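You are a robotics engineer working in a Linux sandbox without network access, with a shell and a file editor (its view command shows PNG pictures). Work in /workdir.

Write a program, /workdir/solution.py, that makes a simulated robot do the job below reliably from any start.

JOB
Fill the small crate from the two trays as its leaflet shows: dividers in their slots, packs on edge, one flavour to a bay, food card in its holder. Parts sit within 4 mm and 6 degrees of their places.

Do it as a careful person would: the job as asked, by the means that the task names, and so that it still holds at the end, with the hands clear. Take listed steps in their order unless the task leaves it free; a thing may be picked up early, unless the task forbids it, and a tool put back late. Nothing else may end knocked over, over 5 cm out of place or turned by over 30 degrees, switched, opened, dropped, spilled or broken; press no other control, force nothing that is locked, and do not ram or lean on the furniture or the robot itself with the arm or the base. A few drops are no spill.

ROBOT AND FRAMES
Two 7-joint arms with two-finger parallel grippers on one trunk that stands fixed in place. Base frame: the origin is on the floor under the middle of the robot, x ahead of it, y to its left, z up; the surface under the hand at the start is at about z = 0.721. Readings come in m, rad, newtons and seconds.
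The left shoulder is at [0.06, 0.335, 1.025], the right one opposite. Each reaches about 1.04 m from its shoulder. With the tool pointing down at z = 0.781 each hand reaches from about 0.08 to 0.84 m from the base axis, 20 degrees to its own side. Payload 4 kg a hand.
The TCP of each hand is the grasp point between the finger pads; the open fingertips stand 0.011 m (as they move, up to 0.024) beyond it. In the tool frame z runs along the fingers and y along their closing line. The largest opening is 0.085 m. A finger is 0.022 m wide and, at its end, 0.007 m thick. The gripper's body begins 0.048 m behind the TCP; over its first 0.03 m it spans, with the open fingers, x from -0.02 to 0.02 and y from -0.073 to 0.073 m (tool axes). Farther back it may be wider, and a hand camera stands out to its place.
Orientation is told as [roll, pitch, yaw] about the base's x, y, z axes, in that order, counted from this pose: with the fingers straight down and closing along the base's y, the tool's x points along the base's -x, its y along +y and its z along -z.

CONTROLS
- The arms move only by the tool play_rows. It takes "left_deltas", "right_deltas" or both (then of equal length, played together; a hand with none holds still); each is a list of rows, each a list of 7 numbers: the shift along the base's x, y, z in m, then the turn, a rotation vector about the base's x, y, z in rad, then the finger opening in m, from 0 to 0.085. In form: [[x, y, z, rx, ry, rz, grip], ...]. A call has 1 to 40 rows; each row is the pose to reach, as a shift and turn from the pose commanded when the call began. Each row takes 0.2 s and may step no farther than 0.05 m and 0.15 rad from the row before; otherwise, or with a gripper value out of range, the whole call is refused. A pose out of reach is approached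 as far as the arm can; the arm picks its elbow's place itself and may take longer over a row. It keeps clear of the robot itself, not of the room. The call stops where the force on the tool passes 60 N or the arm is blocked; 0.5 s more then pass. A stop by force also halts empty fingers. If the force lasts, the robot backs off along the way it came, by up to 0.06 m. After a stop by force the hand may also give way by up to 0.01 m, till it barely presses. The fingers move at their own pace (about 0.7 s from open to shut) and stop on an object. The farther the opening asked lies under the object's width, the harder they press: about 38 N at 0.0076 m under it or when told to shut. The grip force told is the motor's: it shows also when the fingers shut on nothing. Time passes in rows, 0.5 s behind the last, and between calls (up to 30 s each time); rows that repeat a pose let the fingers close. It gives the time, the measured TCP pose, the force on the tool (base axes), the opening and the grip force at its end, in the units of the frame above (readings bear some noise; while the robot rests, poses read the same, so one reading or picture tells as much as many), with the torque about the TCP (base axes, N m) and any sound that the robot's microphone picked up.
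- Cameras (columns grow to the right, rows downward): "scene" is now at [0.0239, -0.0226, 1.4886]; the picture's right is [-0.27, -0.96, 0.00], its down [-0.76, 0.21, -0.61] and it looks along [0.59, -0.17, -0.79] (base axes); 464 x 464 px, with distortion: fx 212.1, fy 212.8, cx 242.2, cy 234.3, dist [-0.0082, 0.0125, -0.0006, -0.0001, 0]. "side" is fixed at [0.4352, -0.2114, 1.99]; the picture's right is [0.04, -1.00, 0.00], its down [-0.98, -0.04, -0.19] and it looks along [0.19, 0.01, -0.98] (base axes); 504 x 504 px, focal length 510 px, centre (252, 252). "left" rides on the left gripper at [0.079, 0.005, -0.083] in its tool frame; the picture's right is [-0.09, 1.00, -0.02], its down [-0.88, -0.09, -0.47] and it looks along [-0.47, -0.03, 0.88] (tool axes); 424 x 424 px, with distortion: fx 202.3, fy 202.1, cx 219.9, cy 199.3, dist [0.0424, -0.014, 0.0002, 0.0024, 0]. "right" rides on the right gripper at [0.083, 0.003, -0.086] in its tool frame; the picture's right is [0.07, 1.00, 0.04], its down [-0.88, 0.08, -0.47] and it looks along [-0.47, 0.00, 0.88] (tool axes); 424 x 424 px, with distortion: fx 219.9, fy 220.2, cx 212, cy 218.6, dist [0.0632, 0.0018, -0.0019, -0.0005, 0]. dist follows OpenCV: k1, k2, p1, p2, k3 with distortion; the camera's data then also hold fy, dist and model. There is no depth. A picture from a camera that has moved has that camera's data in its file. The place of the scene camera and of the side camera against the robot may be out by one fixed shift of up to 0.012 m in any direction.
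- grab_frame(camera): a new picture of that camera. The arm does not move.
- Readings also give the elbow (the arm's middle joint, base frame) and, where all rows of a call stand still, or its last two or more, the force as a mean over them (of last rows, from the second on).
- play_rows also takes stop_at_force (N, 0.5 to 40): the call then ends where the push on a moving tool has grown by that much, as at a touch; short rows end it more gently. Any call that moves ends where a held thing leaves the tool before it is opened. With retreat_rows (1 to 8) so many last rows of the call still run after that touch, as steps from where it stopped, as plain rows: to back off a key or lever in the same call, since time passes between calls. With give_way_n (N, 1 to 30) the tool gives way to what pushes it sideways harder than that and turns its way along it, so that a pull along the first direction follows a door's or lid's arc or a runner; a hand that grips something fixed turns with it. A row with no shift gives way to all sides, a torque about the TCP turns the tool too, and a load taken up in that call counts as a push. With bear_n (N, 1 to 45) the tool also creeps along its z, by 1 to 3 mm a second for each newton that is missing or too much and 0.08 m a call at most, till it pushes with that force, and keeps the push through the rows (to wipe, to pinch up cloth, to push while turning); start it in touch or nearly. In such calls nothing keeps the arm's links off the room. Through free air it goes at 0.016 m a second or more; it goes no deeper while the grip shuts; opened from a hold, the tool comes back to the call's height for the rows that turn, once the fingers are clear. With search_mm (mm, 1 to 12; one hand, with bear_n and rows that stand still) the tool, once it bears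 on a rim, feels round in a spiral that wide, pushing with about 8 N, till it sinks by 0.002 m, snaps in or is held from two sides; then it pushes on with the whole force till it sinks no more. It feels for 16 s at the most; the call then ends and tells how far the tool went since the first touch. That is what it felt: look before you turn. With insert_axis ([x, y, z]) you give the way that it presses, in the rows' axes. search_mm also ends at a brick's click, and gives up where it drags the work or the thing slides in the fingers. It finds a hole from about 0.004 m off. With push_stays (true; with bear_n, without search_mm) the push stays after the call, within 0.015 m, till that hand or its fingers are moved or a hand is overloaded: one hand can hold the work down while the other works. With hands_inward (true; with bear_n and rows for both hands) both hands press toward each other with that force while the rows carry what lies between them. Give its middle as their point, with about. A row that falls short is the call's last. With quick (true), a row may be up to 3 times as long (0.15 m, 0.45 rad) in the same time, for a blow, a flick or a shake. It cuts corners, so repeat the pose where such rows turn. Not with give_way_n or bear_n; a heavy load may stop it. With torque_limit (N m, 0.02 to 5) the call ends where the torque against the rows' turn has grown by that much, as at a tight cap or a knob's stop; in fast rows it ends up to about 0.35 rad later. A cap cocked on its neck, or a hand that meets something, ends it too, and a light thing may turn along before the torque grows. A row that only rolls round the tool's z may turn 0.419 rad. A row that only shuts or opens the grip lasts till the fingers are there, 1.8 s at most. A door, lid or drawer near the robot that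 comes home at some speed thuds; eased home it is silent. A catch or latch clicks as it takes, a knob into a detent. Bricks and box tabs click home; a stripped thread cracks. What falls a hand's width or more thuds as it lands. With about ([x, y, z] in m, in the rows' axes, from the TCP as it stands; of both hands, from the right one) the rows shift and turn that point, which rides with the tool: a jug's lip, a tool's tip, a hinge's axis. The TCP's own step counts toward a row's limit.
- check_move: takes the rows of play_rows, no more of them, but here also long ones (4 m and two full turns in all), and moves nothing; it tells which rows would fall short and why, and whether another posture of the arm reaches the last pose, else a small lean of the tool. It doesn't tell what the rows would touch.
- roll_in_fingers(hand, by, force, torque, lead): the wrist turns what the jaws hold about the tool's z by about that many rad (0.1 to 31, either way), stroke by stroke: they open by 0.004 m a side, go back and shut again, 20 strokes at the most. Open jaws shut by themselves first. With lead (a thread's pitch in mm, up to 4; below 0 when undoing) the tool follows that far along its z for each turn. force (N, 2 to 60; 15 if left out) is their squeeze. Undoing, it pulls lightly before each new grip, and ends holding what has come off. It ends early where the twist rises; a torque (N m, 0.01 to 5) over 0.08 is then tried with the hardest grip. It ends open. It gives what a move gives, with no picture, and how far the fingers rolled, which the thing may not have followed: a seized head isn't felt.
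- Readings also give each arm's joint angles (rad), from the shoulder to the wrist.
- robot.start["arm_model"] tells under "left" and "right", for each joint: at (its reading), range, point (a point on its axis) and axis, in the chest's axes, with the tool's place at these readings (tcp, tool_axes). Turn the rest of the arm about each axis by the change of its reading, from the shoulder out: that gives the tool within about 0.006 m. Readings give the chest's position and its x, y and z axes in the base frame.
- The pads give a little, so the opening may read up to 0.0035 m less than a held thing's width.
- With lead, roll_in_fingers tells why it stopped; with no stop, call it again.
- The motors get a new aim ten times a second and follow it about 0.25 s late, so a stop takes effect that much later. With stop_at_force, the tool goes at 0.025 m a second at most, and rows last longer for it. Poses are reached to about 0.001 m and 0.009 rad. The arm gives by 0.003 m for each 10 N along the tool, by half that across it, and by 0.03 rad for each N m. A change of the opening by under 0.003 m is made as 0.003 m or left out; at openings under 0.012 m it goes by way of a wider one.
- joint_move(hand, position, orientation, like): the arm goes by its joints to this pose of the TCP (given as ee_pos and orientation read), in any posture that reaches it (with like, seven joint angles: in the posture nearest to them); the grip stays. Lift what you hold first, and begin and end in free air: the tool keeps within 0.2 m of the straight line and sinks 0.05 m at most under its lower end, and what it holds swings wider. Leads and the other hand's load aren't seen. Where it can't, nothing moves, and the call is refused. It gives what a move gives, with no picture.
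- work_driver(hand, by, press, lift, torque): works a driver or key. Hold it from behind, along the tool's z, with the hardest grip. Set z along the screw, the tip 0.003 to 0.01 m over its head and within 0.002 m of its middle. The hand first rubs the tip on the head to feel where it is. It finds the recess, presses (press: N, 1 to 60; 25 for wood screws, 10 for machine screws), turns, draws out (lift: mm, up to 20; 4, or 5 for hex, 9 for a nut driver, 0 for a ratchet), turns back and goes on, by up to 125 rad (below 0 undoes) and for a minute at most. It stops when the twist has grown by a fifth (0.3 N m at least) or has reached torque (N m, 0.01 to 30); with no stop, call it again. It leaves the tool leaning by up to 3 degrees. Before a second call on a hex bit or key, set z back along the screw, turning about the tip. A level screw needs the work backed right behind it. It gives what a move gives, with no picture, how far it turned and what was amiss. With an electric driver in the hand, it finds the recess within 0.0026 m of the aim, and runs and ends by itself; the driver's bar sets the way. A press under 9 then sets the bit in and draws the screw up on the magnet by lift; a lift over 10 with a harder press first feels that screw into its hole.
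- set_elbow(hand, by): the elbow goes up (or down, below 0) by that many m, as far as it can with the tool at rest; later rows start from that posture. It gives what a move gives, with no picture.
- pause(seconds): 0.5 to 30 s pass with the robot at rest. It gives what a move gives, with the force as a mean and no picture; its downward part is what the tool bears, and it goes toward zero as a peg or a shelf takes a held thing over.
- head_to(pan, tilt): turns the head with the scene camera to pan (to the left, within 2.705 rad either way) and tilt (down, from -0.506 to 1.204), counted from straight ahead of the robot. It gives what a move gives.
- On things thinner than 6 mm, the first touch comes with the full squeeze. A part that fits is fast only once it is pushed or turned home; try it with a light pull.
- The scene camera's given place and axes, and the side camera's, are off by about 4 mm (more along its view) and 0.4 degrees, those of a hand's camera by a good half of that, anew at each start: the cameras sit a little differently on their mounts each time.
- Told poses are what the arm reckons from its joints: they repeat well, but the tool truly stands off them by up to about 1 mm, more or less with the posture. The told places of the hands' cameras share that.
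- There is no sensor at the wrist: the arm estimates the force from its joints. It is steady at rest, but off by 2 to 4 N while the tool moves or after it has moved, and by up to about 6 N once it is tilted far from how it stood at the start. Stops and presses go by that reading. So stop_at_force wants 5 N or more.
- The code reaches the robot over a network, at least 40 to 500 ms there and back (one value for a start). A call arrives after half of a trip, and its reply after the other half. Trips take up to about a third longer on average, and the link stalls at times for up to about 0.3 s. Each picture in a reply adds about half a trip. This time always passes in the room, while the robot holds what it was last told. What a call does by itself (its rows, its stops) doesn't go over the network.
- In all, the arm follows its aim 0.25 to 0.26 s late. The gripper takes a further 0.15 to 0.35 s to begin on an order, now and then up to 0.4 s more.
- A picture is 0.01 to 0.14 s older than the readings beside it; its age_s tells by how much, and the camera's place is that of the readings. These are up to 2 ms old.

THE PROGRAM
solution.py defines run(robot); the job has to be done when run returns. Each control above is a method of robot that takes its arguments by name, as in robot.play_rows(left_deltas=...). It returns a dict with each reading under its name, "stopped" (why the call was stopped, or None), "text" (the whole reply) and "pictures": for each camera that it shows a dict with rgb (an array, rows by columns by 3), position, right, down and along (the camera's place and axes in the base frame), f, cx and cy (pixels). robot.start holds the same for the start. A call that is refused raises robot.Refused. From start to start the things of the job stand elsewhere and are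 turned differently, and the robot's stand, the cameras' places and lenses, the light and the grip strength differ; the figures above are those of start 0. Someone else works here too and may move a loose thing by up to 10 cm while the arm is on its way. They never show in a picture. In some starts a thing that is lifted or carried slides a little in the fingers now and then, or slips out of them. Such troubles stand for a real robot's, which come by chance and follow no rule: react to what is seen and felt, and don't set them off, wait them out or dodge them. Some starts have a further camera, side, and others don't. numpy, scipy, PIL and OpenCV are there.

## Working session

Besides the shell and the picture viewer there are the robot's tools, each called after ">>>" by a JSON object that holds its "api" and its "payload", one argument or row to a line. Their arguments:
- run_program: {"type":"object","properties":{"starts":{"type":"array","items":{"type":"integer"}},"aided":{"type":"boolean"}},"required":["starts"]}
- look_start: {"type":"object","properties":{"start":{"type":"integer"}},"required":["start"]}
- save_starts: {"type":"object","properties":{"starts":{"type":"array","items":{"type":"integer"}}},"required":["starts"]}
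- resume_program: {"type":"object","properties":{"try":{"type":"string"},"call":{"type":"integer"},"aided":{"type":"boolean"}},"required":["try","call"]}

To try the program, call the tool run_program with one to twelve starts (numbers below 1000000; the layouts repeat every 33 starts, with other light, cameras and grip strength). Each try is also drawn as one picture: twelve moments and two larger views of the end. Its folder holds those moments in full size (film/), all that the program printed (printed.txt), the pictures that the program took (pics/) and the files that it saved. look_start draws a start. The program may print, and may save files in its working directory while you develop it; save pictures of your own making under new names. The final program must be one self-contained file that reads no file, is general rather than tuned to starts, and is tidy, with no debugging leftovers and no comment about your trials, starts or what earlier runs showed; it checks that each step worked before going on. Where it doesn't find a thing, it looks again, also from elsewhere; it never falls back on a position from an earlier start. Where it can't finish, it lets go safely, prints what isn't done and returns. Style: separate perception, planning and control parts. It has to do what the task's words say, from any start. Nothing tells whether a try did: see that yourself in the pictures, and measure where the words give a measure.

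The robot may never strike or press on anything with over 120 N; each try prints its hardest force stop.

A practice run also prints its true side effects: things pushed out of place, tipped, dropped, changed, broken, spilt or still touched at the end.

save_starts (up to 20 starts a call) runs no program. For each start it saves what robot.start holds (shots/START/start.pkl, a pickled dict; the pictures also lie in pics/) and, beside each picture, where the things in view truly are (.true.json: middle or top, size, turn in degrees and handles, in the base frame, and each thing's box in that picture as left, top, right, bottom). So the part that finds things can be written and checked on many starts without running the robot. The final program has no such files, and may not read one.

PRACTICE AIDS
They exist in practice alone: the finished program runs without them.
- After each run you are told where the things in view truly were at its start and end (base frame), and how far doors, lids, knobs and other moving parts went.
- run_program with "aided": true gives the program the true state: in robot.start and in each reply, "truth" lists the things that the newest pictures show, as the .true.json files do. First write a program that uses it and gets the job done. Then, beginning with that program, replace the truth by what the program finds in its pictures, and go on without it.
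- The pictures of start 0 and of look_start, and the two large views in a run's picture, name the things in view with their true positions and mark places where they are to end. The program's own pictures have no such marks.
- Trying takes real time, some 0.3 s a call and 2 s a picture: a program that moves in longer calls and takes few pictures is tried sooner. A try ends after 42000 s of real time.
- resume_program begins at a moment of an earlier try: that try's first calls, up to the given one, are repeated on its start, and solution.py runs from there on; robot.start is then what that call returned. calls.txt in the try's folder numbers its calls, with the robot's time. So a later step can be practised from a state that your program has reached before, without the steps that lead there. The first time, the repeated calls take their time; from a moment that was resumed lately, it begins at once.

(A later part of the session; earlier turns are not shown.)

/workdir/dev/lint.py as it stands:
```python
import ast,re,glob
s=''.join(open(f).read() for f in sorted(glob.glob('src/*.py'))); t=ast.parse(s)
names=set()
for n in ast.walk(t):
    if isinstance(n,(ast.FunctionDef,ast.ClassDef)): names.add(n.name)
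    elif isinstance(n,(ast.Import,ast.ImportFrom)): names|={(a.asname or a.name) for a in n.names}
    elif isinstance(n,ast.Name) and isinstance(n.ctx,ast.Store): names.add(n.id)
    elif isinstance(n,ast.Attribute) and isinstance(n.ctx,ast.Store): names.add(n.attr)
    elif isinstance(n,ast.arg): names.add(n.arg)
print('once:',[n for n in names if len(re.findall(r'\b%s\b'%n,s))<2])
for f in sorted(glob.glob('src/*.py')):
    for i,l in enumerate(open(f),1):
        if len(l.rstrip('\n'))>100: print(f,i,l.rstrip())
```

View /workdir/v/end96b.png

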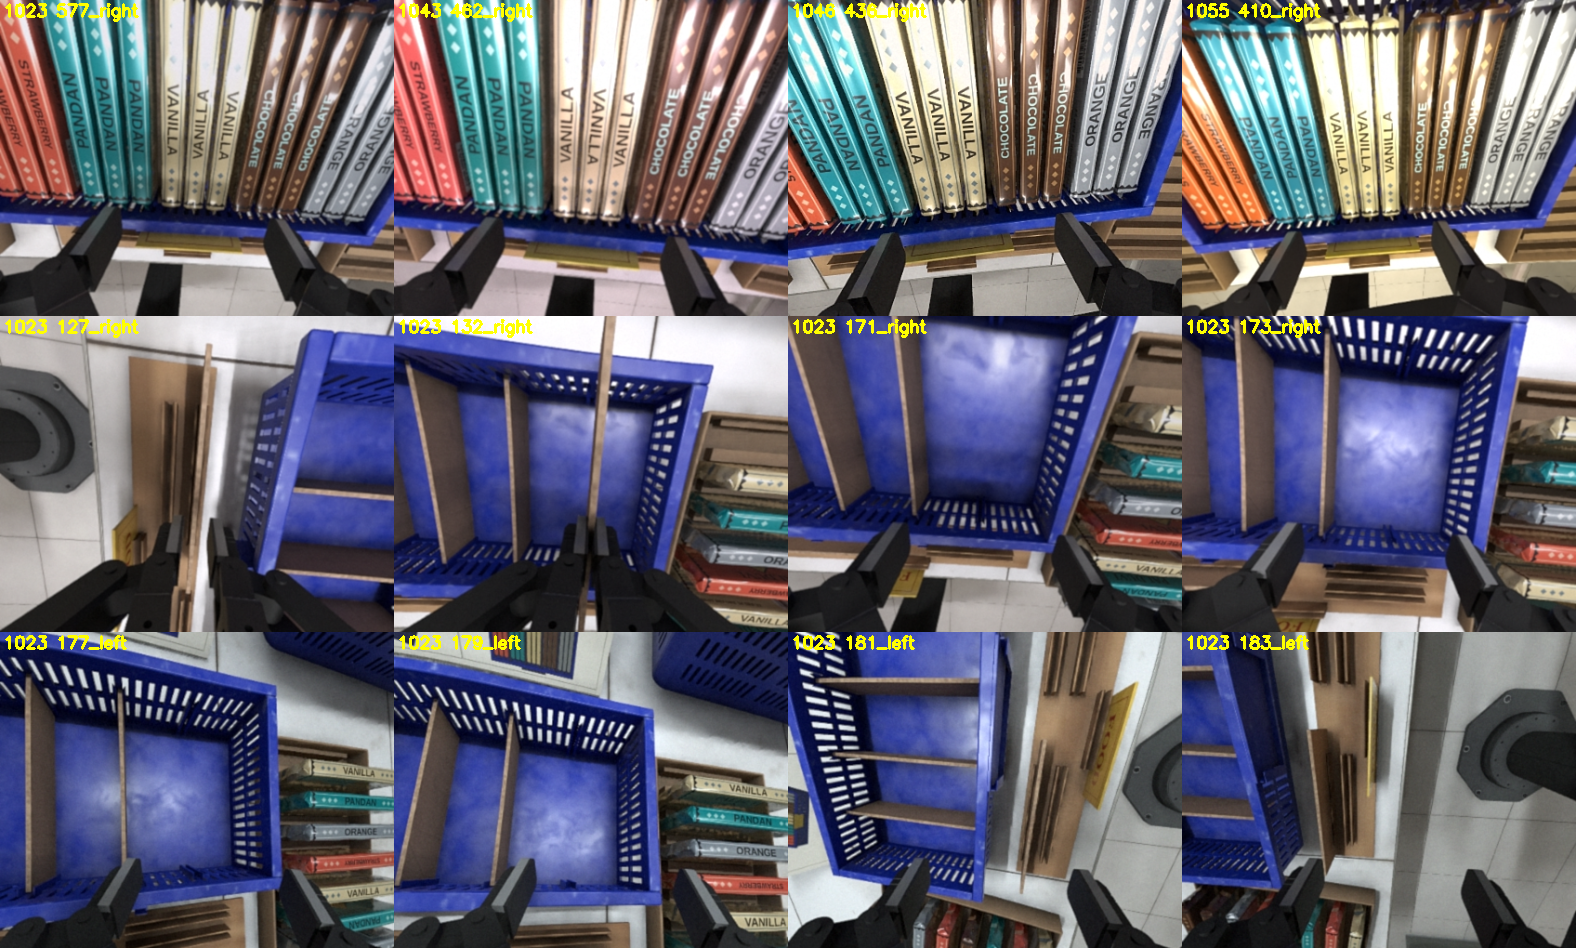

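```bash
cd /workdir && cmp solution.py runs/096_start1055/solution.py && echo identical; python dev/lint.py; grep -nEi 'pickle|truth|_spy|imwrite|[^_]open\(|debug|todo|trial|earlier run|practice' solution.py; grep -n 'print(' solution.py; tail -14 solution.py
```

```text
identical
once: ['run']
423:def pack_print(flavour, xs, ys):
459:    shade = 0.25 * pack_print(flavour, *(span(half, step) for half in PRINT_HALF))
1820:                print(f"{place.name}: {trouble}")
1842:        print(f"Stopped: {trouble}")
1845:    print(f"Not in place: {', '.join(undone)}." if undone else "The crate is filled.")
            place.holds = None


def run(robot):
    arms = Arms(robot)
    bench = Bench(robot, arms)
    try:
        fill_crate(bench)
        look_over(bench)
    except (Trouble, robot.Refused) as trouble:
        print(f"Stopped: {trouble}")
    arms.park()
    undone = [place.name for place in bench.places if not place.holds]
    print(f"Not in place: {', '.join(undone)}." if undone else "The crate is filled.")
```

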